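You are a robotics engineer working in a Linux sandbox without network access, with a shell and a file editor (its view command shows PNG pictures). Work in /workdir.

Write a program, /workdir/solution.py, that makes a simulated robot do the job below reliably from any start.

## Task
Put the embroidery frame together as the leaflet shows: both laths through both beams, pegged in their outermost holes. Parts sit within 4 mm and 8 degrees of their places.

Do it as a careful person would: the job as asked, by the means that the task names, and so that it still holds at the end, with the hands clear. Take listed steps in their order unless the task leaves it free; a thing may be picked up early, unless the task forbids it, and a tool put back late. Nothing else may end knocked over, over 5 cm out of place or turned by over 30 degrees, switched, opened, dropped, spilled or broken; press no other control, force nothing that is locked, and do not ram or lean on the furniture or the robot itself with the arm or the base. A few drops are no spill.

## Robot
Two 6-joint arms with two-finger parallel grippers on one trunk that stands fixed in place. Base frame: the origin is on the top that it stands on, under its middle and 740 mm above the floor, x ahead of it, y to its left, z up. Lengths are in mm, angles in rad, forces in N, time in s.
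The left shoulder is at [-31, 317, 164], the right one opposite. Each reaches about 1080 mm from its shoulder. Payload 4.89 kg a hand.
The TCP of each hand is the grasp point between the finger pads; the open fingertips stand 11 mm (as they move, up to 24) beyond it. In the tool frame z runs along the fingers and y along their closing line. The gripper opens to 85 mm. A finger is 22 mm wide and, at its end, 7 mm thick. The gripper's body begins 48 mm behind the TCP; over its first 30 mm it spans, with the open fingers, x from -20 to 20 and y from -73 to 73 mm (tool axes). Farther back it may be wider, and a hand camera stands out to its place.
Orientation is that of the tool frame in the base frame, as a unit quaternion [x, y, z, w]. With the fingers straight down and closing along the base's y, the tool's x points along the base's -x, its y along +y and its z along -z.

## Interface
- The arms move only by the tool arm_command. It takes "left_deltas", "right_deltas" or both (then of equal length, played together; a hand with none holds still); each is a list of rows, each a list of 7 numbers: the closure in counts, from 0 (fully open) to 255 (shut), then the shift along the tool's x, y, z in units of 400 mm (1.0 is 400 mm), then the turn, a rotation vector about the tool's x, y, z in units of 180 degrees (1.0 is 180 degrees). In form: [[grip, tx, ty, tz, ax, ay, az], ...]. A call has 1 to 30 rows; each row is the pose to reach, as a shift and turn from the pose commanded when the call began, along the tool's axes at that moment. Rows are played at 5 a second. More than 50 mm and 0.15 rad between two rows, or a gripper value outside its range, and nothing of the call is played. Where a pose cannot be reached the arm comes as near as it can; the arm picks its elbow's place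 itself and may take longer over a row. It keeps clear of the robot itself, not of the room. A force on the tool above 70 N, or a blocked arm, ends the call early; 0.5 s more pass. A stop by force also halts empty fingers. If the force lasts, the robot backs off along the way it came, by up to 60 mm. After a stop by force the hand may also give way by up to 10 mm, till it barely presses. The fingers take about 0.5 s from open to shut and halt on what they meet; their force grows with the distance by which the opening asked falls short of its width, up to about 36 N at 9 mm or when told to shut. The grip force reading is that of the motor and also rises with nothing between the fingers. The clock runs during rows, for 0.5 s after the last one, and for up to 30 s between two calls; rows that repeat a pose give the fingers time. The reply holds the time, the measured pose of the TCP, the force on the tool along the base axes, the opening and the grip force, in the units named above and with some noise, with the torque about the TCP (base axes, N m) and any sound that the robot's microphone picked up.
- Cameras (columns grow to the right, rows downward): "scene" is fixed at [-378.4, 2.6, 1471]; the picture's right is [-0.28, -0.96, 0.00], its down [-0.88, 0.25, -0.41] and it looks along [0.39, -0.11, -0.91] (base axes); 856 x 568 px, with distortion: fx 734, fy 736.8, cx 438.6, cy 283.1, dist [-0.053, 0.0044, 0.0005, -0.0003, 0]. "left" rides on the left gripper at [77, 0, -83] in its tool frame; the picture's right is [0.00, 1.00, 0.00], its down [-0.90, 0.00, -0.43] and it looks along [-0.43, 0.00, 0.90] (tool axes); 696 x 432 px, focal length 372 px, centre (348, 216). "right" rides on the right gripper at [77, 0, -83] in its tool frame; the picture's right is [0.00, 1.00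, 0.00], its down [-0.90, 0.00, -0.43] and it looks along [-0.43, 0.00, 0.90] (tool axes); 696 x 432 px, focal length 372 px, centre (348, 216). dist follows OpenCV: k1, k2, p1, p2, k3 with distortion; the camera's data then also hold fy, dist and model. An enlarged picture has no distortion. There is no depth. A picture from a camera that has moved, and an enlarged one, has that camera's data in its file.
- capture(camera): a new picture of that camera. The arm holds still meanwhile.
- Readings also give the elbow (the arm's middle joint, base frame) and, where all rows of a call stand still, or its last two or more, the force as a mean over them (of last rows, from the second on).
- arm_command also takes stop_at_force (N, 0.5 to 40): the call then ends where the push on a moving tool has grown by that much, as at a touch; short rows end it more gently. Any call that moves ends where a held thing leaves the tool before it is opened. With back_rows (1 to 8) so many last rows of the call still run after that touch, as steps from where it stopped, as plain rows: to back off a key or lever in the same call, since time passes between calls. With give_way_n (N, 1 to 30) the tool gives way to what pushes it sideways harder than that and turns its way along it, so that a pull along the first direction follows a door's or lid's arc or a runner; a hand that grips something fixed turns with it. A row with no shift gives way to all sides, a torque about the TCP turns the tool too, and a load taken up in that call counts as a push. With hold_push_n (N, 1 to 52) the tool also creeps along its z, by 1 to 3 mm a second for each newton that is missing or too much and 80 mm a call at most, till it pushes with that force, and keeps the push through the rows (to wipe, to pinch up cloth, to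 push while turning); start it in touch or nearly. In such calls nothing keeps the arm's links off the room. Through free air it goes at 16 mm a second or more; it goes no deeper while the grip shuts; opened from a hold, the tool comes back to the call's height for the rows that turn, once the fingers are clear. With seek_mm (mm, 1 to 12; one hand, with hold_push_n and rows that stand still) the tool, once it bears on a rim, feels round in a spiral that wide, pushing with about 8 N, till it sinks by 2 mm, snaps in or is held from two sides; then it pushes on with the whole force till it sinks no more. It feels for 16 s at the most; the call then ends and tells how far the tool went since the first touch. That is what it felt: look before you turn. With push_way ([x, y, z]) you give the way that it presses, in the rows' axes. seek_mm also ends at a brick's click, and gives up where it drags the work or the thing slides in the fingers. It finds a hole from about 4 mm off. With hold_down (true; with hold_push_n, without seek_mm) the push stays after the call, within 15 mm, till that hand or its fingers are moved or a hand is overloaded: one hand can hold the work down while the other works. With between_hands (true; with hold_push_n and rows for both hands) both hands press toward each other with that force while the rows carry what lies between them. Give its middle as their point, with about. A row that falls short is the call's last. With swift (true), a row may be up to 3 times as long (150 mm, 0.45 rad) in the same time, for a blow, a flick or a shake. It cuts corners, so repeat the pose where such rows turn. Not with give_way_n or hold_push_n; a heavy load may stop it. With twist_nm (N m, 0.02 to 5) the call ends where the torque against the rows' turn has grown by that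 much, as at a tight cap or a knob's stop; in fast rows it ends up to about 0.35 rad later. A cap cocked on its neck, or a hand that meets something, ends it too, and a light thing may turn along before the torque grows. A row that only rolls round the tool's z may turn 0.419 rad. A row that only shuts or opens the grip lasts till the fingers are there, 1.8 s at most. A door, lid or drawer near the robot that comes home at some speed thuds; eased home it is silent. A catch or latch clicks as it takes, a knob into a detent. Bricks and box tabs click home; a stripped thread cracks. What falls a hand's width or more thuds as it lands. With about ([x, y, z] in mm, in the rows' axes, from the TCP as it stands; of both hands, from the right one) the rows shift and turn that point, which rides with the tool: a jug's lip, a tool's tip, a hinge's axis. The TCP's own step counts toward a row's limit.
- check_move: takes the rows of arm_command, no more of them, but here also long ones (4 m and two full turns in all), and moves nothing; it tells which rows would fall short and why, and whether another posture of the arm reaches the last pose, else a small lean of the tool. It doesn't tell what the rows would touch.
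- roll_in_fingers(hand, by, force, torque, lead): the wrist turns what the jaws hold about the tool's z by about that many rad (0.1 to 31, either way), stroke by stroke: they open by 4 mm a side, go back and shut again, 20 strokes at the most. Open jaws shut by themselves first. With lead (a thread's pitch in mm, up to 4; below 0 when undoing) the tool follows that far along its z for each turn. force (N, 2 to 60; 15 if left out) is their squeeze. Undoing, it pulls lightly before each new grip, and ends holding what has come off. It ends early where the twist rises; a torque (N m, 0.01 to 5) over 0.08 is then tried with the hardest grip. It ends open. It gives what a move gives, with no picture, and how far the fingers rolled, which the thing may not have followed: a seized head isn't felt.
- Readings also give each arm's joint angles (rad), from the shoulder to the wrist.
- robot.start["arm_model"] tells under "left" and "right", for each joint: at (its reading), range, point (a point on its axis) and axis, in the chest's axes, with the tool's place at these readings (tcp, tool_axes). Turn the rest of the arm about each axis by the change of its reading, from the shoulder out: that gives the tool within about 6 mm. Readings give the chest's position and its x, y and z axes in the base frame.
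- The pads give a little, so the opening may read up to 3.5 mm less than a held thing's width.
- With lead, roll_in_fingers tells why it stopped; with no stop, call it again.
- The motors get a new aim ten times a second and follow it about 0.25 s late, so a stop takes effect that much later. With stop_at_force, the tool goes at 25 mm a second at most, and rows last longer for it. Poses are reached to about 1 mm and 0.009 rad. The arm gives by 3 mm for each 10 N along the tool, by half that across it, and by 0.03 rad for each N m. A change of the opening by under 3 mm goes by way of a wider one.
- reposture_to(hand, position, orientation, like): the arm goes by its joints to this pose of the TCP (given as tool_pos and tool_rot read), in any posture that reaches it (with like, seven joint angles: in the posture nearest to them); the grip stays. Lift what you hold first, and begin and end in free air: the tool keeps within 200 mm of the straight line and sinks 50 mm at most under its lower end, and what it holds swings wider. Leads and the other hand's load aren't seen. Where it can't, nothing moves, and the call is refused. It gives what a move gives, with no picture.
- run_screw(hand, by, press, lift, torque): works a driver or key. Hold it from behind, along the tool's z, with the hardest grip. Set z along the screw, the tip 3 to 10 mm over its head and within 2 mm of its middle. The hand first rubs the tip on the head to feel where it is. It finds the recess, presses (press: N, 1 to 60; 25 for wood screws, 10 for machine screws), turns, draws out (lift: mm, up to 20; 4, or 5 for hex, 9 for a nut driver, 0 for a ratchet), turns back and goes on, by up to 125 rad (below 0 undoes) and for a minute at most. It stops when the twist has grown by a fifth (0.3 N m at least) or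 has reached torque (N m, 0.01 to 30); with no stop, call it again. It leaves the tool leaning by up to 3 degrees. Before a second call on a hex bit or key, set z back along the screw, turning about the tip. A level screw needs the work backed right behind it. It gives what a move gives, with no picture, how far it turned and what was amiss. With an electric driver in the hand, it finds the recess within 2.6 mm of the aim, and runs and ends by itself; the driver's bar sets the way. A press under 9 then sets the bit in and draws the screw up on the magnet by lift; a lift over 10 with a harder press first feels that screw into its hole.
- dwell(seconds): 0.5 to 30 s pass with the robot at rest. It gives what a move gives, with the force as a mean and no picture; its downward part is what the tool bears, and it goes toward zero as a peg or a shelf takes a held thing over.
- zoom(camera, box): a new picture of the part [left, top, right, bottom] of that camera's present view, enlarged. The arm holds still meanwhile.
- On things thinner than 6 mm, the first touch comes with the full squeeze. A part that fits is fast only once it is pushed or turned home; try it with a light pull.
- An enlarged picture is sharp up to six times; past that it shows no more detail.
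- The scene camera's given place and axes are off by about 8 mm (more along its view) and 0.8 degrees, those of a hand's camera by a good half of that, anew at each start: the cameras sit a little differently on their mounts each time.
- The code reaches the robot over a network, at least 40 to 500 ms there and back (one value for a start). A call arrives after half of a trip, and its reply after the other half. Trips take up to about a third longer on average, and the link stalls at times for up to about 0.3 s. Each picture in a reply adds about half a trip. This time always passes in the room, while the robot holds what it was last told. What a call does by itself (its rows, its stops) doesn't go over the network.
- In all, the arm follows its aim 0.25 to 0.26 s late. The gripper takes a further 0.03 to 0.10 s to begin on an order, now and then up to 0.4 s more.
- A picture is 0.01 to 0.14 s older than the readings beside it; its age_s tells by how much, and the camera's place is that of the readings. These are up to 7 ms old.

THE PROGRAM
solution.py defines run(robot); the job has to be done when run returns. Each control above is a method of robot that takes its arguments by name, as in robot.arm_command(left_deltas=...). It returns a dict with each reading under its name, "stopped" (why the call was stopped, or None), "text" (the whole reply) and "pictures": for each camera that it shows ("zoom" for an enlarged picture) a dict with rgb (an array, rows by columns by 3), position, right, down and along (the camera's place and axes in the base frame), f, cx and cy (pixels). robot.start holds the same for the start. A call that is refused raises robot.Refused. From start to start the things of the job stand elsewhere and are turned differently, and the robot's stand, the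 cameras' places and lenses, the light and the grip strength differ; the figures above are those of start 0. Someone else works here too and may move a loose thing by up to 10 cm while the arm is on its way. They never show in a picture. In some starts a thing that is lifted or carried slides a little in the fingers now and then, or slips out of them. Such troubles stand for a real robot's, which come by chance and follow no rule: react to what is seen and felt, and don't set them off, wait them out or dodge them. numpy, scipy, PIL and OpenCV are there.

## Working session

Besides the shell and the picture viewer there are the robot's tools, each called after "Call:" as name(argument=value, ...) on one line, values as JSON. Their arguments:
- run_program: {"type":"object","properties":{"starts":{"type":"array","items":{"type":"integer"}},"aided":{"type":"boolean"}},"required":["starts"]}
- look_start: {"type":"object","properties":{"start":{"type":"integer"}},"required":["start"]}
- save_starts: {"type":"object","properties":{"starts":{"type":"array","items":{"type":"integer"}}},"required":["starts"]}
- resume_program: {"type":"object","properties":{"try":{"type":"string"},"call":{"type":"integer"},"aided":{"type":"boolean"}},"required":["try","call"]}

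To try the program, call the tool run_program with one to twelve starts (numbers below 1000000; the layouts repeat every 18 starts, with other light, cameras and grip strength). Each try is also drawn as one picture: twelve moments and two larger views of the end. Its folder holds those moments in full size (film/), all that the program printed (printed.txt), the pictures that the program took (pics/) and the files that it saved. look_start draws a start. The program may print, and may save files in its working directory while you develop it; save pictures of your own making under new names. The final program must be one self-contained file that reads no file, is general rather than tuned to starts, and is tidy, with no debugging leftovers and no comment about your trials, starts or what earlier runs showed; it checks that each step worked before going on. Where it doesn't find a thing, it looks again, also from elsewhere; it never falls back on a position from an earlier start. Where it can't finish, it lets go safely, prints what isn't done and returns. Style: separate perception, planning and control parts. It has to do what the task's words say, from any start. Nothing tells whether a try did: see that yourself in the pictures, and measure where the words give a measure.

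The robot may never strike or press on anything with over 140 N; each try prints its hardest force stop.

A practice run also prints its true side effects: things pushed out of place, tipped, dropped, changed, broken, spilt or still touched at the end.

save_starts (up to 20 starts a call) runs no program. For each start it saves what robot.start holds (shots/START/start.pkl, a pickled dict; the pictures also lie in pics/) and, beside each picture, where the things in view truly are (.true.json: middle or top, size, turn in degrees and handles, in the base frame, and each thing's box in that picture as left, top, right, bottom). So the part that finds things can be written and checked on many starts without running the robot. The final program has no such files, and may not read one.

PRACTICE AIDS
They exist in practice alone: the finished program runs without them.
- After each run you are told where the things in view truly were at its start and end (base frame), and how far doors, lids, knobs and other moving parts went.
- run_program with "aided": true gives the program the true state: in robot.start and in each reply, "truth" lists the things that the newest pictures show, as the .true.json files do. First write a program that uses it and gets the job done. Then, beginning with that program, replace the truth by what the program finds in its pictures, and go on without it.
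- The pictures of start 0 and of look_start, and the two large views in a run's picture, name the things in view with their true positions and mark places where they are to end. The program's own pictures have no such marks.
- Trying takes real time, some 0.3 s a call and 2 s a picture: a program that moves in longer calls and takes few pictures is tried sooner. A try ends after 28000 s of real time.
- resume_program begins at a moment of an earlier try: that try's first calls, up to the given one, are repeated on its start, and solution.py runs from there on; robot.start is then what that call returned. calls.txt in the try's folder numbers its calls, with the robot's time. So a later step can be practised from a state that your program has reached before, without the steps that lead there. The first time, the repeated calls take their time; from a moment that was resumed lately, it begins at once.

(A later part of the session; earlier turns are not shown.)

```bash
cd /workdir; cat src/a_head.py src/b_perception.py
```

```text
"""Puts the embroidery frame together: two beams, two laths, four pegs."""
from dataclasses import dataclass
from itertools import islice

import cv2
import numpy as np
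from scipy import ndimage
from scipy.optimize import least_squares
from scipy.spatial.transform import Rotation

# Sizes of the parts, in mm.
BEAM_LENGTH, BEAM_WIDTH, BEAM_HEIGHT = 260.0, 32.0, 26.0
LABEL_LENGTH, LABEL_WIDTH, LABEL_THICKNESS = 150.0, 22.0, 0.5
BARE_ENDS = np.arange(78.0, 86), np.arange(110.0, 124)
SLOT_OFFSET, SLOT_Z = 95.0, 13.0
LATH_LENGTH, LATH_WIDTH, LATH_THICKNESS = 250.0, 20.0, 8.0
LATH_HOLES = np.array([-90.0, -60.0, -30.0, 30.0, 60.0, 90.0])
OUTER_HOLE, HOLE_RADIUS = 90.0, 3.3
PEG_RADIUS, PEG_HEAD, PEG_SHAFT = 7.5, 19.0, 24.0
TIP_TO_HEAD = PEG_SHAFT + PEG_HEAD / 2
SHAFT_RIMS = np.array([(0.0, 1.0), (4.0, 2.9), (PEG_SHAFT, 2.9)])  # distance from the tip, radius
HEAD_RIMS = np.array([(PEG_SHAFT, PEG_RADIUS), (40.0, PEG_RADIUS), (PEG_SHAFT + PEG_HEAD, 4.0)])
LATH_TOP_ON_BOARD, BLOCK_TOP = 28.0, 34.0
LATH_TOP_IN_SLOT = 16.0
PEG_PLACES, LATH_PLACES = np.array([-75.0, -25.0, 25.0, 75.0]), (58.0, 110.0)
UP = np.array([0.0, 0.0, 1.0])


def unit(angle):
    return np.array([np.cos(angle), np.sin(angle)])


def wrap(angle, period=2 * np.pi):
    return (angle + period / 2) % period - period / 2


def circle(count):
    return unit(np.arange(count) * 2 * np.pi / count).T


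def at_height(xy, z):
    xy = np.asarray(xy, float)
    return np.concatenate([xy, np.full(xy.shape[:-1] + (1,), float(z))], -1)


@dataclass
class Bar:
    """Where a long, level thing lies: its middle, the way of its length and the height of its top."""
    centre: np.ndarray
    angle: float
    top: float = BEAM_HEIGHT

    @property
    def along(self):
        return unit(self.angle)

    @property
    def across(self):
        return unit(self.angle + np.pi / 2)

    def point(self, along, across=0.0):
        return self.centre + np.multiply.outer(along, self.along) + np.multiply.outer(across, self.across)

    def local(self, xy):
        return (np.asarray(xy)[..., :2] - self.centre) @ np.array([self.along, self.across]).T

    def facing(self, angle):
        """The same bar, with the end nearer to that way taken as its front."""
        return Bar(self.centre, angle + wrap(self.angle - angle, np.pi), self.top)

    def shifted(self, along=0.0, across=0.0):
        return Bar(self.point(along, across), self.angle, self.top)

    def lifted_to(self, top):
        return Bar(self.centre, self.angle, top)


@dataclass
class Block:
    """The block on the board that holds the pegs: where it lies, and the places of its pegs and its empty holes."""
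    bar: Bar
    pegs: list
    holes: list


@dataclass
class Rod:
    """A lath or a peg anywhere in space: its tip, and the way that the tip points."""
    tip: np.ndarray
    way: np.ndarray

    @classmethod
    def of(cls, lath):
        """A level lath, with its rear end taken as the tip."""
        return cls(at_height(lath.point(-LATH_LENGTH / 2), lath.top - LATH_THICKNESS / 2), at_height(-lath.along, 0))

    @property
    def heading(self):
        return np.arctan2(self.way[1], self.way[0])

    @property
    def rise(self):
        return np.arcsin(self.way[2])

    def behind(self, distance):
        return self.tip - np.multiply.outer(distance, self.way)

    def rings(self, rims):
        """Points on circles round the rod, each given by its distance from the tip and its radius."""
        level = at_height(unit(self.heading + np.pi / 2), 0)
        ring = circle(40) @ np.array([level, np.cross(self.way, level)])
        return np.concatenate([self.behind(distance) + radius * ring for distance, radius in rims])

    def facing(self, angle):
        """The same lath, with the end nearer to that way taken as its tip."""
        return self if self.way[:2] @ unit(angle) > 0 else Rod(self.behind(LATH_LENGTH), -self.way)

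    def changed(self, values):
        """The rod moved by three values in mm and turned about its tip by two in hundredths of a radian."""
        rise = self.rise + values[4] / 100
        return Rod(self.tip + values[:3], at_height(np.cos(rise) * unit(self.heading + values[3] / 100), np.sin(rise)))


# ---------------------------------------------------------------- perception

class Camera:
    """What has been learnt about a hand camera: the error of its mount and its colour cast."""

    def __init__(self, picture, tool_position):
        axes = np.array([picture[k] for k in ("right", "down", "along")])
        self.from_tool = axes @ (np.array(picture["position"]) - tool_position)
        self.mount = np.zeros(6)
        self.cast = None


class View:
    """One picture, with maps of its brightness and colour and the geometry to measure in it."""

    def __init__(self, picture, camera, tool_position):
        self.camera = camera
        self.f, self.centre = picture["f"], np.array([picture["cx"], picture["cy"]], float)
        self.given_axes = Rotation.from_matrix(np.array([picture[k] for k in ("right", "down", "along")]).T)
        self.given_position = np.array(tool_position, float) + self.given_axes.apply(camera.from_tool)
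        rgb = self.undistorted(picture).astype(np.float32)
        levels = np.log(rgb + 8)
        if camera.cast is None:
            camera.cast = np.median(levels - levels[..., 1:2], axis=(0, 1))
        if len(camera.cast) == 2: camera.cast = np.array([camera.cast[0], 0, -camera.cast[1]])  # DEV
        red, green, blue = np.moveaxis(np.minimum(levels - camera.cast, np.log(255 + 8) - camera.cast.max()), 2, 0)
        self.grey = rgb.mean(2)
        self.light = np.log(self.grey + 8)
        self.red, self.yellow = red - green, green - blue

    def undistorted(self, picture):
        rgb = np.asarray(picture["rgb"])
        if not np.any(picture.get("dist", 0)):
            return rgb
        pinhole = np.array([[self.f, 0, self.centre[0]], [0, self.f, self.centre[1]], [0, 0, 1]])
        lens = pinhole.copy()
        lens[1, 1] = picture.get("fy", self.f)
        return cv2.undistort(rgb, lens, np.array(picture["dist"], float), None, pinhole)

    def pose(self, mount=None):
        mount = self.camera.mount if mount is None else mount
        axes = self.given_axes * Rotation.from_rotvec(mount[3:])
        return self.given_position + self.given_axes.apply(mount[:3]), axes.as_matrix()

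    def project(self, points, mount=None):
        position, axes = self.pose(mount)
        seen = (points - position) @ axes
        return self.f * seen[..., :2] / np.maximum(seen[..., 2:], 1.0) + self.centre

    def on_plane(self, pixels, z):
        position, axes = self.pose()
        rays = at_height((pixels - self.centre) / self.f, 1.0) @ axes.T
        return (position + rays * (z - position[2]) / rays[..., 2:])[..., :2]

    def pixels_per_mm(self, point):
        position, axes = self.pose()
        return self.f / max((point - position) @ axes[:, 2], 1.0)

    @staticmethod
    def at_pixels(channel, pixels):
        """Values between the pixels; nan outside the picture."""
        return ndimage.map_coordinates(channel, [pixels[..., 1], pixels[..., 0]], order=1, cval=np.nan)

    def sample(self, channel, xy, z):
        return self.at_pixels(channel, self.project(at_height(xy, z)))


def grid(area):
    """Points 1 mm apart over (x from, x to, y from, y to)."""
    xs, ys = np.arange(area[0], area[1]), np.arange(area[2], area[3])
    return np.stack(np.meshgrid(xs, ys, indexing="ij"), -1).astype(float)


def around(xy, reach):
    return xy[0] - reach, xy[0] + reach, xy[1] - reach, xy[1] + reach


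def mean_seen(values, least=0.3):
    """Mean of the values that lie in the picture; nan if these are too few."""
    seen = np.isfinite(values)
    return values[seen].mean() if seen.mean() >= least else np.nan


def edge_offsets(channel, pixels, normals, reach):
    """How far along each normal the channel falls most steeply, and by how much it falls there."""
    step = max(0.25, reach / 24)
    offsets = np.arange(-reach - 4 * step, reach + 4.1 * step, step)
    profiles = View.at_pixels(channel, pixels[:, None] + offsets[:, None] * normals[:, None])
    inside = np.isfinite(profiles).all(1)
    fall = -ndimage.gaussian_filter1d(np.nan_to_num(profiles), 0.7 / step, order=1, axis=1, mode="nearest") / step
    peak = np.argmax(fall[:, 2:-2], 1) + 2
    before, top, after = (fall[np.arange(len(peak)), peak + k] for k in (-1, 0, 1))
    real = inside & (top > before) & (top >= after) & (top > 0)
    fine = 0.5 * (before - after) / np.minimum(before - 2 * top + after, -1e-9)
    return offsets[peak] + np.clip(fine, -1, 1) * step, np.where(real, top, 0.0)


def fit_outline(channel, outline, guess, reaches):
    """Lays an outline on the edges where the channel falls outward.

    outline(values) gives pixels and their outward normals. Returns the values, how much wider than
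    the outline the edges lie (pixels) and which of the points found an edge that agrees.
    """
    values, swell, agree = np.array(guess, float), 0.0, None
    for reach in reaches:
        pixels, normals = outline(values)
        offsets, strength = edge_offsets(channel, pixels, normals, reach)
        usable = strength > 0.15 * np.percentile(strength, 80)
        if usable.sum() < len(values) + 4:
            return values, swell, np.zeros(len(pixels), bool)
        slopes = [((outline(values + d)[0] - pixels) * normals).sum(1) / 1e-3 for d in np.eye(len(values)) * 1e-3]
        system = np.column_stack(slopes + [np.ones(len(pixels))])
        weights = usable.astype(float)
        for scale in np.geomspace(reach, max(0.35, reach / 8), 6):
            weighted = system * weights[:, None]
            change = np.linalg.solve(weighted.T @ system + 1e-2 * np.eye(system.shape[1]), weighted.T @ offsets)
            misses = offsets - system @ change
            weights = usable / (1 + (misses / scale) ** 2) ** 2
        values, swell = values + change[:-1], change[-1]
        agree = usable & (np.abs(misses) < max(0.8, reach / 4))
    return values, swell, agree


def flat_outline(view, points, normals, z):
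    """Pixels and normals in the picture of an outline that lies level at that height."""
    pixels = view.project(at_height(points, z))
    tangents = view.project(at_height(points + 0.1 * normals[:, ::-1] * [-1, 1], z)) - pixels
    outward = view.project(at_height(points + 0.1 * normals, z)) - pixels
    turned = tangents[:, ::-1] * [1, -1]
    turned *= np.sign((turned * outward).sum(1))[:, None]
    return pixels, turned / np.maximum(np.linalg.norm(turned, axis=1), 1e-9)[:, None]


def measure_hole(view, xy, z):
    """The middle of the hole near xy, or None if no whole hole shows there."""
    ring, scale = circle(28), view.pixels_per_mm(at_height(xy, z))
    centre, swell, agree = fit_outline(
        -view.grey, lambda c: flat_outline(view, c + HOLE_RADIUS * ring, ring, z), xy,
        [max(2.0, 2.2 * scale), max(1.5, 1.2 * scale)])
    depth = np.median(view.sample(view.light, centre + 5.5 * ring, z)) - np.median(
        view.sample(view.light, centre + 1.5 * ring, z))
    good = agree.mean() > 0.7 and abs(swell / scale) < 0.9 and depth > 0.2 and np.linalg.norm(centre - xy) < 3.5
    return centre if good else None


def find_holes(view, z, area):
    """Middles of all round dark spots of a hole's size on that level."""
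    points = grid(area)
    light = ndimage.gaussian_filter(np.nan_to_num(view.sample(view.light, points, z)), 1.0)
    rim = np.min([np.roll(light, np.round(6 * d).astype(int), (0, 1)) for d in circle(8)], 0)
    depth = np.where(light > 1, rim - light, 0)
    spots = points[(depth > 0.25) & (depth == ndimage.maximum_filter(depth, 9))]
    holes = [measure_hole(view, spot, z) for spot in spots]
    return np.array([hole for hole in holes if hole is not None]).reshape(-1, 2)


def label_edges():
    """Points on the edge of a beam's label and their normals, in the beam's own axes."""
    length, width = np.arange(-72, 73, 3.0), np.arange(-8.5, 9, 1.0)
    points, normals = [], []
    for side in (-1, 1):
        points += [(s, side * LABEL_WIDTH / 2) for s in length] + [(side * LABEL_LENGTH / 2, t) for t in width]
        normals += [(0, side)] * len(length) + [(side, 0)] * len(width)
    return np.array(points), np.array(normals, float)


def measure_beam(view, guess):
    """The beam near the guess, by its label; None unless both sides and an end of the label show."""
    points, normals = label_edges()

    def outline(values):
        bar = Bar(values[:2], values[2] / 100)
        return flat_outline(view, bar.point(*points.T), normals @ np.array([bar.along, bar.across]),
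                            guess.top + LABEL_THICKNESS)

    scale = view.pixels_per_mm(at_height(guess.centre, guess.top))
    values, swell, agree = fit_outline(view.grey, outline, [*guess.centre, 100 * guess.angle],
                                       [6 * scale, 3 * scale, max(2.0, scale)])
    beam = Bar(values[:2], values[2] / 100, guess.top)
    sides = min(agree[normals[:, 1] == side].mean() for side in (-1, 1))
    ends = [side for side in (-1, 1) if agree[normals[:, 0] == side].mean() > 0.6]
    if sides < 0.35 or not ends or abs(swell / scale) > 1.2:
        return None
    label = mean_seen(view.sample(view.red, beam.point(np.arange(-70.0, 71, 5)), beam.top))
    wood = [np.fmin(*(mean_seen(view.sample(view.red, beam.point(end * stretch), beam.top)) for stretch in BARE_ENDS))
            for end in ends]
    return beam if max(wood) - label > 0.08 else None


def find_beams(view, area):
    """All beams that lie label up in the area."""
    points = grid(area)
    light = np.nan_to_num(view.sample(view.light, points, BEAM_HEIGHT)).astype(np.float32)
    narrow = cv2.morphologyEx(light, cv2.MORPH_TOPHAT, cv2.getStructuringElement(cv2.MORPH_ELLIPSE, (29, 29)))
    pale = np.nan_to_num(view.sample(view.red, points, BEAM_HEIGHT), nan=1.0) < 0.12
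    regions, _ = ndimage.label(ndimage.binary_opening((narrow > 0.2) & pale, np.ones((9, 9))))
    beams = []
    for number, box in enumerate(ndimage.find_objects(regions), 1):
        blob = points[box][regions[box] == number]
        if not 1000 < len(blob) < 4500:
            continue
        way = np.linalg.eigh(np.cov(blob.T))[1][:, 1]
        bar = Bar(blob.mean(0), np.arctan2(way[1], way[0]))
        extent = bar.local(blob)[:, 0]
        for middle in (extent.min() + LABEL_LENGTH / 2, extent.max() - LABEL_LENGTH / 2):
            beam = measure_beam(view, bar.shifted(middle))
            if beam and all(np.linalg.norm(beam.centre - other.centre) > 20 for other in beams):
                beams.append(beam)
                break
    return beams


def by_its_hole(view, beam, station):
    """The beam placed by the hole at that distance from its middle, if that shows."""
    hole = measure_hole(view, beam.point(station), BEAM_HEIGHT)
    return beam if hole is None else Bar(hole, beam.angle).shifted(-station)


def bar_through(holes, stations, top):
    """The level bar that has these holes at these distances from its middle."""
    way = np.polyfit(stations, holes, 1)[0]
    angle = np.arctan2(way[1], way[0])
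    return Bar(holes.mean(0) - stations.mean() * unit(angle), angle, top)


def measure_lath(view, guess, stations=LATH_HOLES):
    """The lath near the guess, by its holes; None unless three of them show."""
    found = [(s, measure_hole(view, guess.point(s), guess.top)) for s in stations]
    found = [(s, hole) for s, hole in found if hole is not None]
    if len(found) < 3:
        return None
    return bar_through(np.array([hole for _, hole in found]), np.array([s for s, _ in found]), guess.top)


def find_laths(view, top, area, least=5, leeway=0.05):
    """All laths with their top at about that height; the leeway is how far their holes' spacing may seem off."""
    holes = find_holes(view, top, area)
    apart = np.linalg.norm(holes[:, None] - holes, axis=2)
    laths = []
    for first, second in np.argwhere(np.abs(apart / 60 - 1) < leeway):
        for station in (30.0, -30.0):
            expected = holes[first] + np.outer(LATH_HOLES - station, holes[second] - holes[first]) / 60
            misses = np.linalg.norm(expected[:, None] - holes, axis=2)
            hit = misses.min(1) < 2 + 0.03 * np.abs(LATH_HOLES - station)
            if hit.sum() >= least:
                laths.append((hit.sum(), bar_through(holes[misses.argmin(1)[hit]], LATH_HOLES[hit], top)))
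    kept = []
    for _, lath in sorted(laths, key=lambda entry: -entry[0]):
        if not any(abs(other.local(lath.centre)[1]) < 8 and abs(wrap(other.angle - lath.angle, np.pi)) < 0.1
                   for other in kept):
            kept.append(lath)
    return kept


def locate_lath(view, guess, firmness=1.0):
    """The lath near the guess, in space, or None. The firmness is how far the guess's direction is trusted."""
    def holes_of(values):
        return guess.changed(values).behind(LATH_HOLES + LATH_LENGTH / 2) + UP * LATH_THICKNESS / 2

    expected = holes_of(np.zeros(5))
    level = expected[:, 2].mean()
    found = find_holes(view, level, around(expected.mean(0), LATH_LENGTH / 2))
    offsets = found[:, None] - view.on_plane(view.project(expected), level)
    apart = np.linalg.norm(offsets, axis=2) + 2 * np.abs(offsets @ unit(guess.heading + np.pi / 2))
    near = apart.min(1) < 14
    if near.sum() < 2:
        return None
    pixels, which = view.project(at_height(found[near], level)), apart.argmin(1)[near]
    doubt = np.array([0.01, 0.01, 0.02, 0.1 * firmness, 0.25 * firmness])
    fit = least_squares(lambda v: np.append(view.project(holes_of(v)[which]) - pixels, doubt * v), np.zeros(5))
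    return guess.changed(fit.x) if np.abs(fit.fun[:-5]).max() < 1.8 else None


def locate_laths(view, area):
    """All laths that show their holes, however high and at whatever slope they lie."""
    laths = [locate_lath(view, Rod.of(lath), 0.1) for lath in find_laths(view, 18.0, area, 4, 0.12)]
    return [lath for lath in laths if lath is not None]


def hull_outline(view, points):
    """The silhouette of the convex body that these points span: pixels and their outward normals."""
    pixels, normals = view.project(points), circle(48)
    return pixels[np.argmax(normals @ pixels.T, 1)], normals


def upright_peg(xy, floor):
    return Rod(at_height(xy, floor - PEG_SHAFT), -UP)


def measure_peg(view, xy, floor):
    """Where the peg near xy stands in a hole on that level, or None."""
    scale = view.pixels_per_mm(at_height(xy, floor + PEG_HEAD))
    centre, swell, agree = fit_outline(view.yellow, lambda c: hull_outline(view, upright_peg(c, floor).rings(HEAD_RIMS)),
                                       xy, [2.8 * scale, 2 * scale, max(2.0, scale)])
    return centre if agree.mean() > 0.6 and abs(swell / scale) < 1.3 else None


def brass_spots(view, z, area, known=()):
    """Brass-coloured spots as thick as a peg's head, but for the known heads: (place on that level, its pixels)."""
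    with_glints = ndimage.binary_fill_holes(ndimage.binary_dilation(view.yellow > 0.5, iterations=3))
    brass = ndimage.binary_erosion(with_glints, iterations=3)
    regions, _ = ndimage.label(brass)
    depth = ndimage.distance_transform_edt(brass)
    spots = []
    for number in np.flatnonzero(np.bincount(regions.ravel())[1:] > 100) + 1:
        inside = regions == number
        deepest = depth[inside].max()
        place = view.on_plane(np.argwhere(inside & (depth > 0.7 * deepest)).mean(0)[::-1], z)
        scale = view.pixels_per_mm(at_height(place, z))
        sized = 5 < deepest / scale < 10.5 and inside.sum() / scale ** 2 < 800
        new = all(np.linalg.norm(view.on_plane(view.project(head), z) - place) > 12 for head in known)
        if sized and new and area[0] < place[0] < area[1] and area[2] < place[1] < area[3]:
            spots.append((place, inside))
    return spots


def find_pegs(view, floor, area):
    """All pegs that stand in holes on that level."""
    pegs = [measure_peg(view, place, floor) for place, _ in brass_spots(view, floor + PEG_HEAD / 2, area)]
    return [peg for peg in pegs if peg is not None]


def find_block(view, area):
    """The block, by the row of its pegs and empty holes; None unless all four of them show."""
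    pegs = find_pegs(view, BLOCK_TOP, area)
    marks = np.reshape([*pegs, *find_holes(view, BLOCK_TOP, area)], (-1, 2))
    for ends in np.argwhere(np.abs(np.linalg.norm(marks[:, None] - marks, axis=2) - np.ptp(PEG_PLACES)) < 3):
        bar = bar_through(marks[ends], PEG_PLACES[[0, -1]], BLOCK_TOP)
        misses = np.linalg.norm(bar.point(PEG_PLACES)[:, None] - marks, axis=2)
        if bar.along[0] > 0 and misses.min(1).max() < 3:
            row = misses.argmin(1)
            return Block(bar, list(marks[row[row < len(pegs)]]), list(marks[row[row >= len(pegs)]]))
    return None


def outside_of_peg(view, pixels, peg):
    """How far these pixels lie outside the peg's silhouette."""
    hulls = [hull_outline(view, peg.rings(rims)) for rims in (SHAFT_RIMS, HEAD_RIMS)]
    return np.minimum(*((pixels @ normals.T - (edge * normals).sum(1)).max(1) for edge, normals in hulls))


def silhouette(view, core):
    """The pixels round a brass spot, and which of them belong to it once its darker sides are counted."""
    apart = ndimage.distance_transform_edt(~core)
    level = np.clip(np.percentile(view.yellow[(apart > 6) & (apart < 12)], 93) + 0.1, 0.25, 0.5)
    inside = ndimage.binary_fill_holes(ndimage.binary_propagation(core, mask=(view.yellow > level) & (apart < 9)))
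    pixels = np.argwhere(apart < 12)[::2]
    return pixels[:, ::-1], inside[tuple(pixels.T)]


def locate_peg(views, near, known):
    """The peg near that place that is none of the known ones, however it lies, by its shape in the views; or None."""
    seen, rays = [], []
    for view in views:
        spots = brass_spots(view, PEG_RADIUS, around(near, 45), known)
        if spots:
            place, core = min(spots, key=lambda spot: np.linalg.norm(spot[0] - near))
            seen.append((view, *silhouette(view, core)))
            middle = view.project(at_height(place, PEG_RADIUS))
            rays.append([at_height(view.on_plane(middle, z), z) for z in range(6, 56, 2)])
    if len(seen) < 2:
        return None
    head = np.mean(rays, 0)[np.argmin(np.var(rays, 0).sum(1))]

    def peg_of(values):
        way = values[3:6] / np.linalg.norm(values[3:6])
        return Rod(values[:3] + TIP_TO_HEAD * way, way)

    def misses(values, blur):
        peg, swell = peg_of(values), values[6]
        wrong = [0.5 - 0.5 * np.tanh((outside_of_peg(view, pixels, peg) - swell) / blur) - inside
                 for view, pixels, inside in seen]
        sunk = min(0.0, peg.rings([*SHAFT_RIMS, *HEAD_RIMS])[:, 2].min())
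        return np.concatenate(wrong + [[3 * sunk, 2 * swell, np.linalg.norm(values[3:6]) / TIP_TO_HEAD - 1]])

    guesses = [np.array([*head, *TIP_TO_HEAD * at_height(np.cos(rise) * way, np.sin(rise)), 0])
               for rise in np.radians([-88, -60, -30, 0, 30, 60, 88]) for way in circle(int(2 + 28 * np.cos(rise)))]
    guesses.sort(key=lambda guess: np.sum(misses(guess, 2.0) ** 2))
    fits = [least_squares(misses, guess, args=(2.0,), max_nfev=15) for guess in guesses[:5]]
    fit = least_squares(misses, min(fits, key=lambda fit: fit.cost).x, args=(1.0,), max_nfev=20)
    wrong = (np.abs(fit.fun) > 0.5).sum() / sum(inside.sum() for _, _, inside in seen)
    log('peg fit', round(wrong, 2), len(seen), round(fit.x[6],2))
    return peg_of(fit.x) if wrong < 0.35 else None


def hole_sightings(view, area):
    """(place, height, pixel) of every hole that shows in a beam or in a lath on the board."""
    bars = [(beam, (-SLOT_OFFSET, SLOT_OFFSET)) for beam in find_beams(view, area)]
    bars += [(lath, LATH_HOLES) for lath in find_laths(view, LATH_TOP_ON_BOARD, area)]
    holes = [(measure_hole(view, bar.point(s), bar.top), bar.top) for bar, stations in bars for s in stations]
    return [(hole, z, view.project(at_height(hole, z))) for hole, z in holes if hole is not None]


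def calibrate(views, area):
    """Corrects the camera's mount so that the views agree on the holes; gives the misfit in pixels."""
    places, sightings = [], []
    for number, view in enumerate(views):
        taken = set()
        for hole, z, pixel in hole_sightings(view, area):
            apart = [np.inf if k in taken or p[2] != z else np.linalg.norm(p[:2] - hole) for k, p in enumerate(places)]
            if min(apart, default=np.inf) > 14:
                places.append(at_height(hole, z))
                apart.append(0.0)
            taken.add(int(np.argmin(apart)))
            sightings.append((number, int(np.argmin(apart)), *pixel))
    sightings, places = np.array(sightings).reshape(-1, 4), np.array(places).reshape(-1, 3)
    seen_in, which = sightings[:, 0].astype(int), sightings[:, 1].astype(int)
    shared = np.bincount(which, minlength=1)[which] > 1
    if shared.sum() < 12:
        return np.inf
    camera, spread = views[0].camera, np.array([15, 15, 15, 0.05, 0.05, 0.05])

    def misses(values):
        points = np.column_stack([values[6:].reshape(-1, 2), places[:, 2]])[which]
        pixels = np.zeros((len(which), 2))
        for number, view in enumerate(views):
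            pixels[seen_in == number] = view.project(points[seen_in == number], values[:6] * spread)
        return np.concatenate([(pixels - sightings[:, 2:]).ravel(), 0.2 * values[:6]])

    values = np.concatenate([camera.mount / spread, places[:, :2].ravel()])
    for loss, scale in (("soft_l1", 2.0), ("cauchy", 0.5)):
        values = least_squares(misses, values, loss=loss, f_scale=scale, x_scale="jac", max_nfev=40).x
    camera.mount = values[:6] * spread
    return np.median(np.linalg.norm(misses(values)[:-6].reshape(-1, 2), axis=1)[shared])
```

```bash
cd /workdir; cat src/c_planning.py src/d_control.py
```

```text
# ------------------------------------------------------------------ planning

# A pose of the tool is x, y, z, yaw, lean, roll. With no turn the fingers point down and close
# along y, and the camera is on the -x side; a lean tips the wrist away from the camera's side.
YAW, LEAN = 3, 4
FINGERS_DOWN = Rotation.from_euler("y", np.pi)
FINGER_GAPS = (0.0, 8.6, 18.5, 28.6, 38.5, 52.4, 65.1, 85.0)
FINGER_COUNTS = (255, 230, 200, 170, 140, 100, 60, 0)
FINGER_LENGTHS = (23.8, 24.3, 24.2, 23.6, 22.6, 20.7, 17.6, 11.2)
FINGER_WIDTH = 22.0
WRIST_PLACE = np.array([0.0, 0.0, -250.0])
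CAMERA_PLACE, CAMERA_AXIS = np.array([77.0, 0.0, -83.0]), np.array([-0.43, 0.0, 0.90])


def grip_for(gap):
    return round(np.interp(gap, FINGER_GAPS, FINGER_COUNTS))


def within_wrist(yaw):
    """The same way, at the turn of the right wrist that lies within its range."""
    return wrap(yaw - 1.1) + 1.1


def pose_at(x, y, z, yaw, lean=0.0):
    """A pose from a place in mm and turns in degrees."""
    return np.array([x, y, z, np.radians(yaw), np.radians(lean), 0.0])


def turn_of(pose):
    return Rotation.from_euler("z", pose[YAW]) * FINGERS_DOWN * Rotation.from_euler("YX", pose[LEAN:])


def pose_from(position, quaternion, near_yaw):
    yaw, lean, roll = (Rotation.from_quat(quaternion) * FINGERS_DOWN.inv()).as_euler("ZYX")
    return np.array([*position, near_yaw + wrap(yaw - near_yaw), lean, -roll])


def raised(pose, by):
    return pose + [0, 0, by, 0, 0, 0]


def moved(pose, by):
    return pose + np.pad(by, (0, 6 - len(by)))


def view_pose(xy, z, distance, yaw, lean):
    """The pose from which the hand's camera looks at that point; yaw and lean in degrees."""
    pose = pose_at(*xy, z, yaw, lean)
    return moved(pose, -turn_of(pose).apply(CAMERA_PLACE + distance * CAMERA_AXIS))


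def grasp_pose(xy, tip_z, yaw, lean, gap):
    """The pose that puts the ends of the fingers, at that gap, over xy with their lowest corner at tip_z."""
    pose = np.array([*xy, tip_z + abs(np.sin(lean)) * FINGER_WIDTH / 2, yaw, lean, 0.0])
    return moved(pose, -turn_of(pose).apply([0, 0, np.interp(gap, FINGER_GAPS, FINGER_LENGTHS)]))


def pressing_pose(xy, z, yaw, lean):
    """The pose that puts the lowest edge of the shut fingers on that point."""
    return grasp_pose(xy - FINGER_WIDTH / 2 * np.cos(lean) * unit(yaw), z, yaw, lean, 0)


# The work is done on the free table between the robot's mast, the feet of its arms and the leaflet.
TABLE, BOARD_SIDE, PEG_GROUND = (-100, 340, -340, 380), (-100, 340, -380, -60), (-90, 330, -380, 420)
MAST_BERTH, RIGHT_FOOT, FOOT_BERTH = 140.0, np.array([60.0, -420.0]), 255.0
PAIRING_PLACE = Bar(np.array([100.0, 157.0]), 0.0)
PEGGING_PLACE = Bar(np.array([137.0, 250.0]), 0.0)
FAR_BEAM_PLACE = Bar(np.array([137.0, 290.0]), 0.0)
OPEN_PLACE, LAYING_HEADING, UPRIGHTING_LEAN = np.array([165.0, -30.0]), np.radians(-75), 55
RIGHT_WAY_IN = [pose_at(400, -420, 350, 45), pose_at(280, -150, 350, 90)]
RIGHT_ASIDE = pose_at(180, -120, 160, 0, 25)
LEFT_WAY_FROM_START, LEFT_READY = [pose_at(220, 80, 350, -90)], pose_at(85, 160, 200, 0)
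LEFT_WAY_OUT = [pose_at(100, 150, 350, -90), pose_at(-60, 140, 350, -90), pose_at(-300, 250, 350, -90)]
SURVEY = [pose_at(190, -120, 260, 180, 5), pose_at(150, -100, 180, 90, 35), pose_at(120, -130, 90, 90, 15),
          pose_at(140, -170, 130, 0, 25), pose_at(150, -90, 200, 0, 25), pose_at(180, 100, 330, 0, 15),
          pose_at(150, 200, 200, 0, 25)]
BEAM_VIEWS = [pose_at(210, 200, 230, 0, 25), pose_at(150, 200, 200, 0, 25), pose_at(200, 120, 300, 0, 25),
              pose_at(150, 120, 220, -45, 30), pose_at(200, 220, 200, 45, 30), pose_at(140, 200, 260, 0, 35)]
LATH_VIEWS = [pose_at(160, -190, 150, 0, 25), pose_at(190, -150, 220, 0, 30), pose_at(150, -100, 180, 90, 35)]
PEG_VIEWS = [pose_at(120, -235, 130, 90, 32), pose_at(150, -200, 170, 90, 35), pose_at(70, -200, 150, 90, 35),
             pose_at(190, -215, 160, 45, 30), pose_at(130, -170, 230, 90, 25)]
OVERVIEWS = [view_pose(xy, 0, 310, yaw, 25) for xy, yaw in (
    ((160, -110), 0), ((160, 30), 0), ((150, 190), 0), ((200, 0), -90), ((190, 220), -90), ((190, -170), 90),
    ((90, 150), -45), ((90, -150), 45), ((100, 280), 0))]
LATH_OVERVIEWS = OVERVIEWS + [view_pose(xy, 0, 200, -90, 25) for xy in ((195, 60), (60, 130))]
THREADED_DEPTH = 1.5 * BEAM_WIDTH + LATH_LENGTH / 2 - OUTER_HOLE
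LATH_CARRY_TOP, PEG_CARRY_HEIGHT, PEG_LEAN = 63.0, 95.0, np.radians(30)
SLIDING_HOLD = 60, 26


@dataclass
class Threading:
    """How one lath goes in, while the left hand holds the two beams side by side at the place.

    hold is where along the beams the left hand holds and how it leans, reach how far from its tip the right
    hand takes the lath, stroke how deep the first push goes. The lath comes by the (x, y, angle) of way_round.
    """
    side: int
    place: Bar
    hold: tuple
    reach: float
    lean: float
    stroke: float
    way_round: list
    peg_yaw: float

    def lath_in(self, pair, depth):
        """The lath with its tip that deep in the slot."""
        centre = pair.point(self.side * SLOT_OFFSET, depth - BEAM_WIDTH - LATH_LENGTH / 2)
        return Bar(centre, pair.angle - np.pi / 2, LATH_TOP_IN_SLOT)

    def depth_of(self, pair, lath):
        """How deep that lath is in the slot, or None if it is not in it."""
        tip = lath.facing(pair.angle + np.pi / 2).tip
        along, across = pair.local(tip)
        inside = abs(along - self.side * SLOT_OFFSET) < 6 and abs(tip[2] - SLOT_Z) < 7 and across > 2 - BEAM_WIDTH
        return across + BEAM_WIDTH if inside else None

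    def carry_places(self):
        return [Bar(np.array([x, y], float), np.radians(angle), LATH_CARRY_TOP) for x, y, angle in self.way_round]


# Beside the mast the hand has room for short strokes only.
THREADINGS = [Threading(1, Bar(np.array([97.0, 167.0]), 0.0), (-10, 10), 125, 30, 90, [(160, -104, -29)], -90),
              Threading(-1, Bar(np.array([121.0, 243.0]), np.radians(10)), SLIDING_HOLD, 78, 28, 42,
                        [(175, -105, -45), (136, 25, -80)], -30)]


def path_through(poses, step):
    """Rows along straight legs between the poses, at most step mm and a matching turn apart."""
    rows = []
    for start, end in zip(poses, poses[1:]):
        change = end - start
        turn = np.linalg.norm(change[YAW:]) / min(0.13, 0.004 * step)
        count = max(1, int(np.ceil(max(np.linalg.norm(change[:3]) / step, turn))))
        rows += [start + change * k / count for k in range(1, count + 1)]
    return rows


def nearest_on_path(poses, pose):
    """The pose on the path that is nearest to this one, or this one if it is well off the path."""
    fine = np.concatenate([np.linspace(start, end, 60) for start, end in zip(poses, poses[1:])])
    apart = np.linalg.norm((fine - pose) * [1, 1, 1, 20, 20, 20], axis=1)
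    return fine[np.argmin(apart)] if apart.min() < 6 else pose


def wrist_of(pose):
    return pose[:3] + turn_of(pose).apply(WRIST_PLACE)


def lift_over_leaflet(pose):
    """By how much a pose must be raised to keep the wrist and the forearm off the leaflet."""
    ahead, _, height = wrist_of(pose) - [285, 0, 300]
    return max(0.0, 1.3 * ahead - height) if ahead > 0 else 0.0


def step_from_foot(pose):
    """By how much a pose must be moved to keep the wrist off the foot of the right arm."""
    away = wrist_of(pose)[:2] - RIGHT_FOOT
    return away * max(0.0, FOOT_BERTH / np.linalg.norm(away) - 1)


def is_cramped(pose):
    return lift_over_leaflet(pose) > 0 or np.linalg.norm(step_from_foot(pose)) > 10


def route(start, goal, height):
    """Poses that lead up to that height, round the front of the mast and the arm's foot, and down to the goal."""
    line = np.linspace(*(raised(pose, max(0.0, height - pose[2])) for pose in (start, goal)), 30)
    line = raised(line, max(map(lift_over_leaflet, line)))
    first, last, nearest = line[0], line[-1], line[np.argmin(np.linalg.norm(line[:, :2], axis=1))]
    berth = min(MAST_BERTH, np.linalg.norm(first[:2]) - 3, np.linalg.norm(last[:2]) - 3)
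    detour = [np.array([MAST_BERTH + 25, 0, *nearest[2:]])] if np.linalg.norm(nearest[:2]) < berth else []
    way = path_through([first, *detour, last], 45)
    if any(step_from_foot(pose).any() for pose in way):
        detour = [moved(pose, step_from_foot(pose)) for pose in way]
    return [first, *detour, last, goal]


def peg_route(start, goal):
    """Poses that carry a peg low between the block and the frame, and turn it where there is room."""
    first, last = (raised(pose, max(0.0, PEG_CARRY_HEIGHT - pose[2])) for pose in (start, goal))
    turning = [np.array([MAST_BERTH + 25, np.clip(pose[1], -130, 10), *pose[2:]]) for pose in (first, last)]
    return [first, *turning, last, goal]


def views_round(place):
    """Poses that show a small thing closely, from different sides."""
    turns = ((-90, 0), (0, 0), (90, 0), (90, 45), (45, 25), (-90, 45), (150, 45), (210, 45), (0, 45))
    return [view_pose(place, 10, 200, yaw, lean) for yaw, lean in turns]


def carried(pose, bar, goal):
    """The pose that takes a bar, held in this pose, to the goal."""
    return moved(pose, [*goal.point(*bar.local(pose)) - pose[:2], goal.top - bar.top, goal.angle - bar.angle])


def middle_of(first, second):
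    return Bar((first.centre + second.centre) / 2, (first.angle + second.angle) / 2, first.top)


def beams_of(pair):
    return [pair.shifted(0, side * BEAM_WIDTH / 2) for side in (-1, 1)]


def peg_holes(beams):
    """The holes of the near and the far beam in the order in which they are pegged."""
    return [beam.point(threading.side * SLOT_OFFSET) for beam in beams[::-1] for threading in THREADINGS]


def heads_of(pegs, floor):
    return [at_height(peg, floor + PEG_HEAD / 2) for peg in pegs]


def rack_places(block):
    return [block.bar.shifted(0, across).lifted_to(LATH_TOP_ON_BOARD) for across in LATH_PLACES]


def offsets_at_slots(beam, goal):
    """How far the beam's slots are from those of the goal, along it and across it."""
    slots = np.array([-SLOT_OFFSET, SLOT_OFFSET])
    return goal.local(beam.point(slots)) - goal.local(goal.point(slots))


def lies_on(lath, place):
    """Whether a lath lies level on that place of the board."""
    ends = lath.behind(np.array([0, LATH_LENGTH]))
    along, across = place.local(ends).T
    level = np.abs(ends[:, 2] + LATH_THICKNESS / 2 - place.top).max() < 5.5
    return level and abs(along.mean()) < 25 and np.abs(across).max() < 12


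def lies_at(bar, goal, within):
    """Whether both ends of the bar are that near to the ends of the goal."""
    ends = np.array([-BEAM_LENGTH, BEAM_LENGTH]) / 2
    return np.linalg.norm(bar.point(ends) - goal.point(ends), axis=1).max() < within


def sag_in_slot(depth):
    """By how much the tip of a loose lath points up, when it is that deep in the slots."""
    return 1.1 / np.clip(depth - 10, 30, 2 * BEAM_WIDTH)


@dataclass
class Grasp:
    """How a thing sits in the hand: its tip in the tool's frame, and the lean at which it is level or upright."""
    tip: np.ndarray
    lean: float

    @classmethod
    def of(cls, pose, tip, tilt=0.0):
        return cls(turn_of(pose).inv().apply(tip - pose[:3]), pose[LEAN] - tilt)

    def tip_at(self, pose):
        return pose[:3] + turn_of(pose).apply(self.tip)

    def lath_at(self, pose):
        return Rod(self.tip_at(pose), turn_of(pose).apply([np.cos(self.lean), 0, np.sin(self.lean)]))

    def pose_for(self, tip, yaw):
        pose = np.array([0, 0, 0, yaw, self.lean, 0.0])
        return moved(pose, tip - self.tip_at(pose))

    def pose_for_lath(self, lath):
        return self.pose_for(Rod.of(lath).tip, lath.angle)


def beam_grips(beam, other):
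    """Poses that take a beam where the other leaves room for the fingers, the nearest to its middle first."""
    for station in sorted(np.arange(-115.0, 116, 15), key=lambda s: abs(s + 9)):
        fingers = np.array([beam.point(station + s, t) for s in (-13, 13) for t in (-34, -20, 20, 34)])
        if not (np.abs(other.local(fingers)) < [BEAM_LENGTH / 2 + 1, BEAM_WIDTH / 2 + 1]).all(1).any():
            for lean in (0, 25):
                yield grasp_pose(beam.point(station), 8, beam.angle, np.radians(lean), BEAM_WIDTH)


def lath_grip(lath, reach, lean):
    """The pose that takes a lath that far from its tip, with that lean in degrees."""
    spot = lath.behind(reach)
    return grasp_pose(spot[:2], max(1.2, spot[2] - 10), within_wrist(lath.heading + np.pi), np.radians(lean), LATH_WIDTH)


def lath_strokes(lath, depth, stroke, lean):
    """Ways that take a lath which is so deep in its slot and move it on by the stroke; the lean is in degrees."""
    for turn, lean in ((0, lean), (0, lean / 2), (np.pi, 0), (0, 0)):
        for outside in (40, 55):
            spot = lath.point(depth + outside + max(stroke, 0) - LATH_LENGTH / 2)
            grip = grasp_pose(spot, 4, lath.angle + turn, np.radians(lean), LATH_WIDTH)
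            yield [raised(grip, 28), grip, moved(grip, -(stroke + 4) * lath.along)]


def lath_grip_leeway(lath, grip):
    """How far short of that pose the fingers may stop and still reach the middle of the lath's edges."""
    end = grip[:3] + turn_of(grip).apply([-FINGER_WIDTH / 2, 0, np.interp(LATH_WIDTH, FINGER_GAPS, FINGER_LENGTHS)])
    return lath.behind((lath.tip - end) @ lath.way)[2] - 0.5 - end[2]


def ways_to_rack(lath, threading, place, misses):
    """Ways that take a fallen lath and bring it to its place on the board; after a miss, others come first."""
    for reach in np.roll([125, 95, 155, 70, 180, 50], -misses):
        for rod in (lath.facing(2.4), lath.facing(2.4 - np.pi)):
            for lean in (0, 20, 30):
                grip, middle = lath_grip(rod, reach, lean), rod.behind(LATH_LENGTH / 2)
                places = [Bar(middle[:2], grip[YAW], LATH_CARRY_TOP)]
                ahead = [bar for bar in threading.carry_places()[::-1] if bar.centre[1] < middle[1]]
                for bar in ahead + [place.lifted_to(LATH_CARRY_TOP), place]:
                    places.append(bar.facing(places[-1].angle))
                grasp = Grasp.of(grip, rod.tip, rod.rise)
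                yield [grip, *map(grasp.pose_for_lath, places)]


def peg_grip(peg, yaw, lean, offset=0.0):
    """The pose that takes a peg by its head, or that far toward the wrist from it; the lean is in degrees."""
    head, lean = peg.behind(TIP_TO_HEAD), np.radians(lean)
    xy = head[:2] + (offset - np.sin(lean) * FINGER_WIDTH / 2) * unit(yaw)
    return grasp_pose(xy, max(1.2, head[2] - 7), within_wrist(yaw), lean, 2 * PEG_RADIUS)


def peg_grasp(pose, peg):
    """How a peg sits in fingers that have shut on its head, with its tip down or away from the wrist."""
    grasp = Grasp.of(pose, peg.tip, np.arctan2(-peg.way[:2] @ unit(pose[YAW]), -peg.way[2]))
    return Grasp(grasp.tip * [1, 0, 1], grasp.lean)


def is_steep(peg):
    return abs(peg.rise) > 1.25


def laid_flat(peg):
    way = at_height(unit(peg.heading), 0)
    return Rod(at_height(peg.behind(TIP_TO_HEAD)[:2], PEG_RADIUS) + TIP_TO_HEAD * way, way)


def lies_ready(peg):
    """Whether a peg lies flat on the open place, turned so that the hand can set it upright."""
    head = peg.behind(TIP_TO_HEAD)
    return (np.linalg.norm(head[:2] - OPEN_PLACE) < 55 and head[2] < 11 and abs(peg.rise) < 0.2
            and abs(wrap(peg.heading + np.pi / 2)) < 0.6)


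def fallen_peg_grips(peg, misses):
    """Poses that take a fallen peg, the best first. After a miss the fingers come down elsewhere."""
    if lies_ready(peg) and not misses:
        yield peg_grip(laid_flat(peg), peg.heading + np.pi, UPRIGHTING_LEAN)
    for turn, offset in np.roll([(0, 0), (0, 7), (0, 20), (0, -7), (np.pi / 2, 5), (np.pi / 2, -5)], -misses, 0):
        heading = turn + (LAYING_HEADING if is_steep(peg) else peg.heading)
        if is_steep(peg):
            held, aside = peg, np.clip(offset, -7, 7)
        else:
            along, aside = (12, offset) if turn else (offset, 0)
            held = Rod(peg.tip + along * peg.way, peg.way)
        for lean in (30, 0) if is_steep(peg) and peg.rise < 0 else (0, 30):
            for yaw in sorted([heading, heading + np.pi], key=lambda yaw: abs(wrap(yaw + 0.1))):
                yield peg_grip(held, yaw, lean, aside * np.cos(yaw - heading))


def opening_for(peg, grip):
    """How wide the fingers are opened to take a fallen peg: across its head, or by both its ends."""
    return 25 if is_steep(peg) or abs(np.sin(grip[YAW] - peg.heading)) < 0.5 else 54


def laying_pose(grip, peg):
    """The pose over the open place that lays the peg, held in that pose, about level with its tip to the right."""
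    turn = np.pi * (grip[LEAN] > 0) if is_steep(peg) else grip[YAW] - peg.heading
    lean = np.clip(grip[LEAN] + peg.rise * np.cos(turn), -0.4, 0.75)
    return np.array([*OPEN_PLACE, 75, within_wrist(turn + LAYING_HEADING), lean, 0])


# ------------------------------------------------------------------- control

class Trouble(Exception):
    """A step did not work."""


class Hand:
    """Moves one arm and its gripper, keeps track of what was commanded, and takes its pictures."""

    ROWS_A_CALL = 30

    def __init__(self, robot, name):
        self.robot, self.name = robot, name
        self.reading = robot.start
        self.camera = None
        self.grip = 0
        self.aim = np.zeros(6)
        self.aim = self.pose

    def read(self, key):
        return self.reading[f"{self.name}_{key}"]

    @property
    def pose(self):
        return pose_from(self.read("tool_pos"), self.read("tool_rot"), self.aim[YAW])

    @property
    def force(self):
        return np.array(self.read("contact_force"))

    @property
    def gap(self):
        return self.read("finger_gap")

    def rows(self, poses):
        back = turn_of(self.aim).inv()
        rows = [[self.grip, *map(float, back.apply(pose[:3] - self.aim[:3]) / 400),
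                 *map(float, (back * turn_of(pose)).as_rotvec() / np.pi)] for pose in poses]
        return {f"{self.name}_deltas": rows}

    def play(self, poses, slack=8.0, **options):
        """Plays the poses as rows; gives False if the arm was stopped or fell short by more than the slack."""
        for first in range(0, len(poses), self.ROWS_A_CALL):
            path = np.array([self.aim, *poses[first:first + self.ROWS_A_CALL]])
            self.reading = self.robot.arm_command(**self.rows(path[1:]), **options)
            self.aim = path[-1]
            if self.reading["stopped"] or self.off(self.aim) > slack:
                self.aim = (path.min(0) + path.max(0)) / 2
                log('STOP', self.name, fp(self.pose), 'for', fp(path[-1]), str(self.reading['stopped'])[16:75], self.force)
                self.aim = nearest_on_path(path, self.pose)
                return False
        return True

    def can_reach(self, *poses):
        if any(map(is_cramped, poses)):
            return False
        return "every row is in reach" in self.robot.check_move(**self.rows(poses))["text"]

    def first_in_reach(self, ways):
        """The first of these lists of poses that the arm can follow."""
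        for way in islice(ways, 40):
            if self.can_reach(*way):
                return way
        raise Trouble(f"the {self.name} hand has no way to take the part")

    def off(self, goal):
        """How far the tool is from that pose, in mm; a turn counts by what it does 60 mm away."""
        return np.abs((goal - self.pose) * [1, 1, 1, 60, 60, 60]).max()

    def travel(self, *goals, step=45.0):
        """Goes through free air, by way of these poses."""
        arrived = self.play(path_through([self.aim, *goals], step) + [goals[-1]], slack=20)
        if arrived and self.off(self.aim) > 6:
            log('OFF', self.name, fp(self.pose - self.aim))
            self.aim = self.pose
            arrived = self.shift(goals[-1] - self.aim)
        if not arrived:
            raise Trouble(self.reading["stopped"] or f"the {self.name} arm does not reach {np.round(goals[-1][:3])}")
        self.aim += (self.pose - self.aim) * [0.2, 0.2, 0.2, 0.05, 0.05, 0.05]

    def go(self, goal, height=100.0, step=45.0):
        """Goes there over the top of the parts."""
        self.travel(*route(self.aim, goal, height), step=step)

    def shift(self, change, step=10.0, limit=None):
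        """Moves by that much from where it is aimed; gives False if the push grew by more than the limit."""
        goal = moved(self.aim, change)
        options = {} if limit is None else {"stop_at_force": float(limit)}
        return self.play(path_through([self.aim, goal], step) + [goal], **options)

    def settle(self, goal, within=0.5, tries=3):
        """Corrects the aim until the measured pose is at the goal."""
        for _ in range(tries):
            if self.off(goal) < within or not self.shift(goal - self.pose):
                break
        return self.off(goal)

    def approach(self, goal, gap, within=0.8, short=2.0, height=100.0):
        """Comes down to the pose with the fingers at that gap, feeling its way; it may end that much short."""
        self.set_gap(gap)
        self.go(raised(goal, 28), height)
        self.settle(raised(goal, 28), 1.0, 2)
        if not self.shift([0, 0, goal[2] - self.pose[2]], limit=5):
            if self.pose[2] > goal[2] + short:
                raise Trouble(f"the {self.name} hand met something on its way down")
            goal = raised(goal, max(0.0, self.pose[2] - goal[2] + 0.7))
        if self.settle(goal, within, 2) > 3:
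            raise Trouble(f"the {self.name} hand did not come down to its place")

    def touch(self, goal, force):
        """Comes down with shut fingers on what should lie under them at that pose; gives how much higher it is met."""
        self.set_gap(0)
        self.go(raised(goal, 28), 90)
        self.settle(raised(goal, 28), 0.8, 2)
        self.shift([0, 0, -34], step=2, limit=force)
        return self.pose[2] - goal[2]

    def drag(self, change, force):
        """Moves by that much while it presses down with that force."""
        self.play([self.aim] * 6 + path_through([self.aim, moved(self.aim, change)], 3), hold_push_n=force)
        self.aim[:3] = self.pose[:3]

    def set_gap(self, gap):
        """Opens or shuts the fingers; 0 grips as hard as they can."""
        if grip_for(gap) != self.grip:
            self.grip = grip_for(gap)
            self.play([self.aim] * 3)

    def take(self, width):
        """Grips hard, and checks that a thing of that width is between the fingers."""
        self.set_gap(0)
        self.check_hold(width)

    def check_hold(self, width):
        if not -3.5 < self.gap - width < 2.5:
            raise Trouble(f"the {self.name} fingers are {self.gap:.0f} mm apart, not {width:.0f} mm")

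    def rise(self, by):
        """Goes straight up, or at a slant where the robot itself is in the way."""
        top = self.pose[2] + by
        for aside in ((0, 0), (0, -15), (15, 0), (0, 15), (-15, 0)):
            if self.shift([*aside, top - self.pose[2]], step=20):
                return

    def leave(self, gap, rise=45.0):
        """Lets go and draws the fingers up."""
        self.set_gap(gap)
        self.rise(rise)

    def set_down(self):
        """Lowers whatever it holds until that rests, lets go and rises clear of it."""
        if self.grip == FINGER_COUNTS[0] and self.gap > 4:
            self.shift([0, 0, min(0.0, 15 - self.pose[2])], step=4, limit=3)
            self.set_gap(self.gap + 12)
        self.rise(max(0.0, 100 - self.pose[2]))

    def look(self):
        picture = self.robot.capture(camera=self.name)["pictures"][self.name]
        self.camera = self.camera or Camera(picture, self.pose[:3])
        return View(picture, self.camera, self.pose[:3])
```

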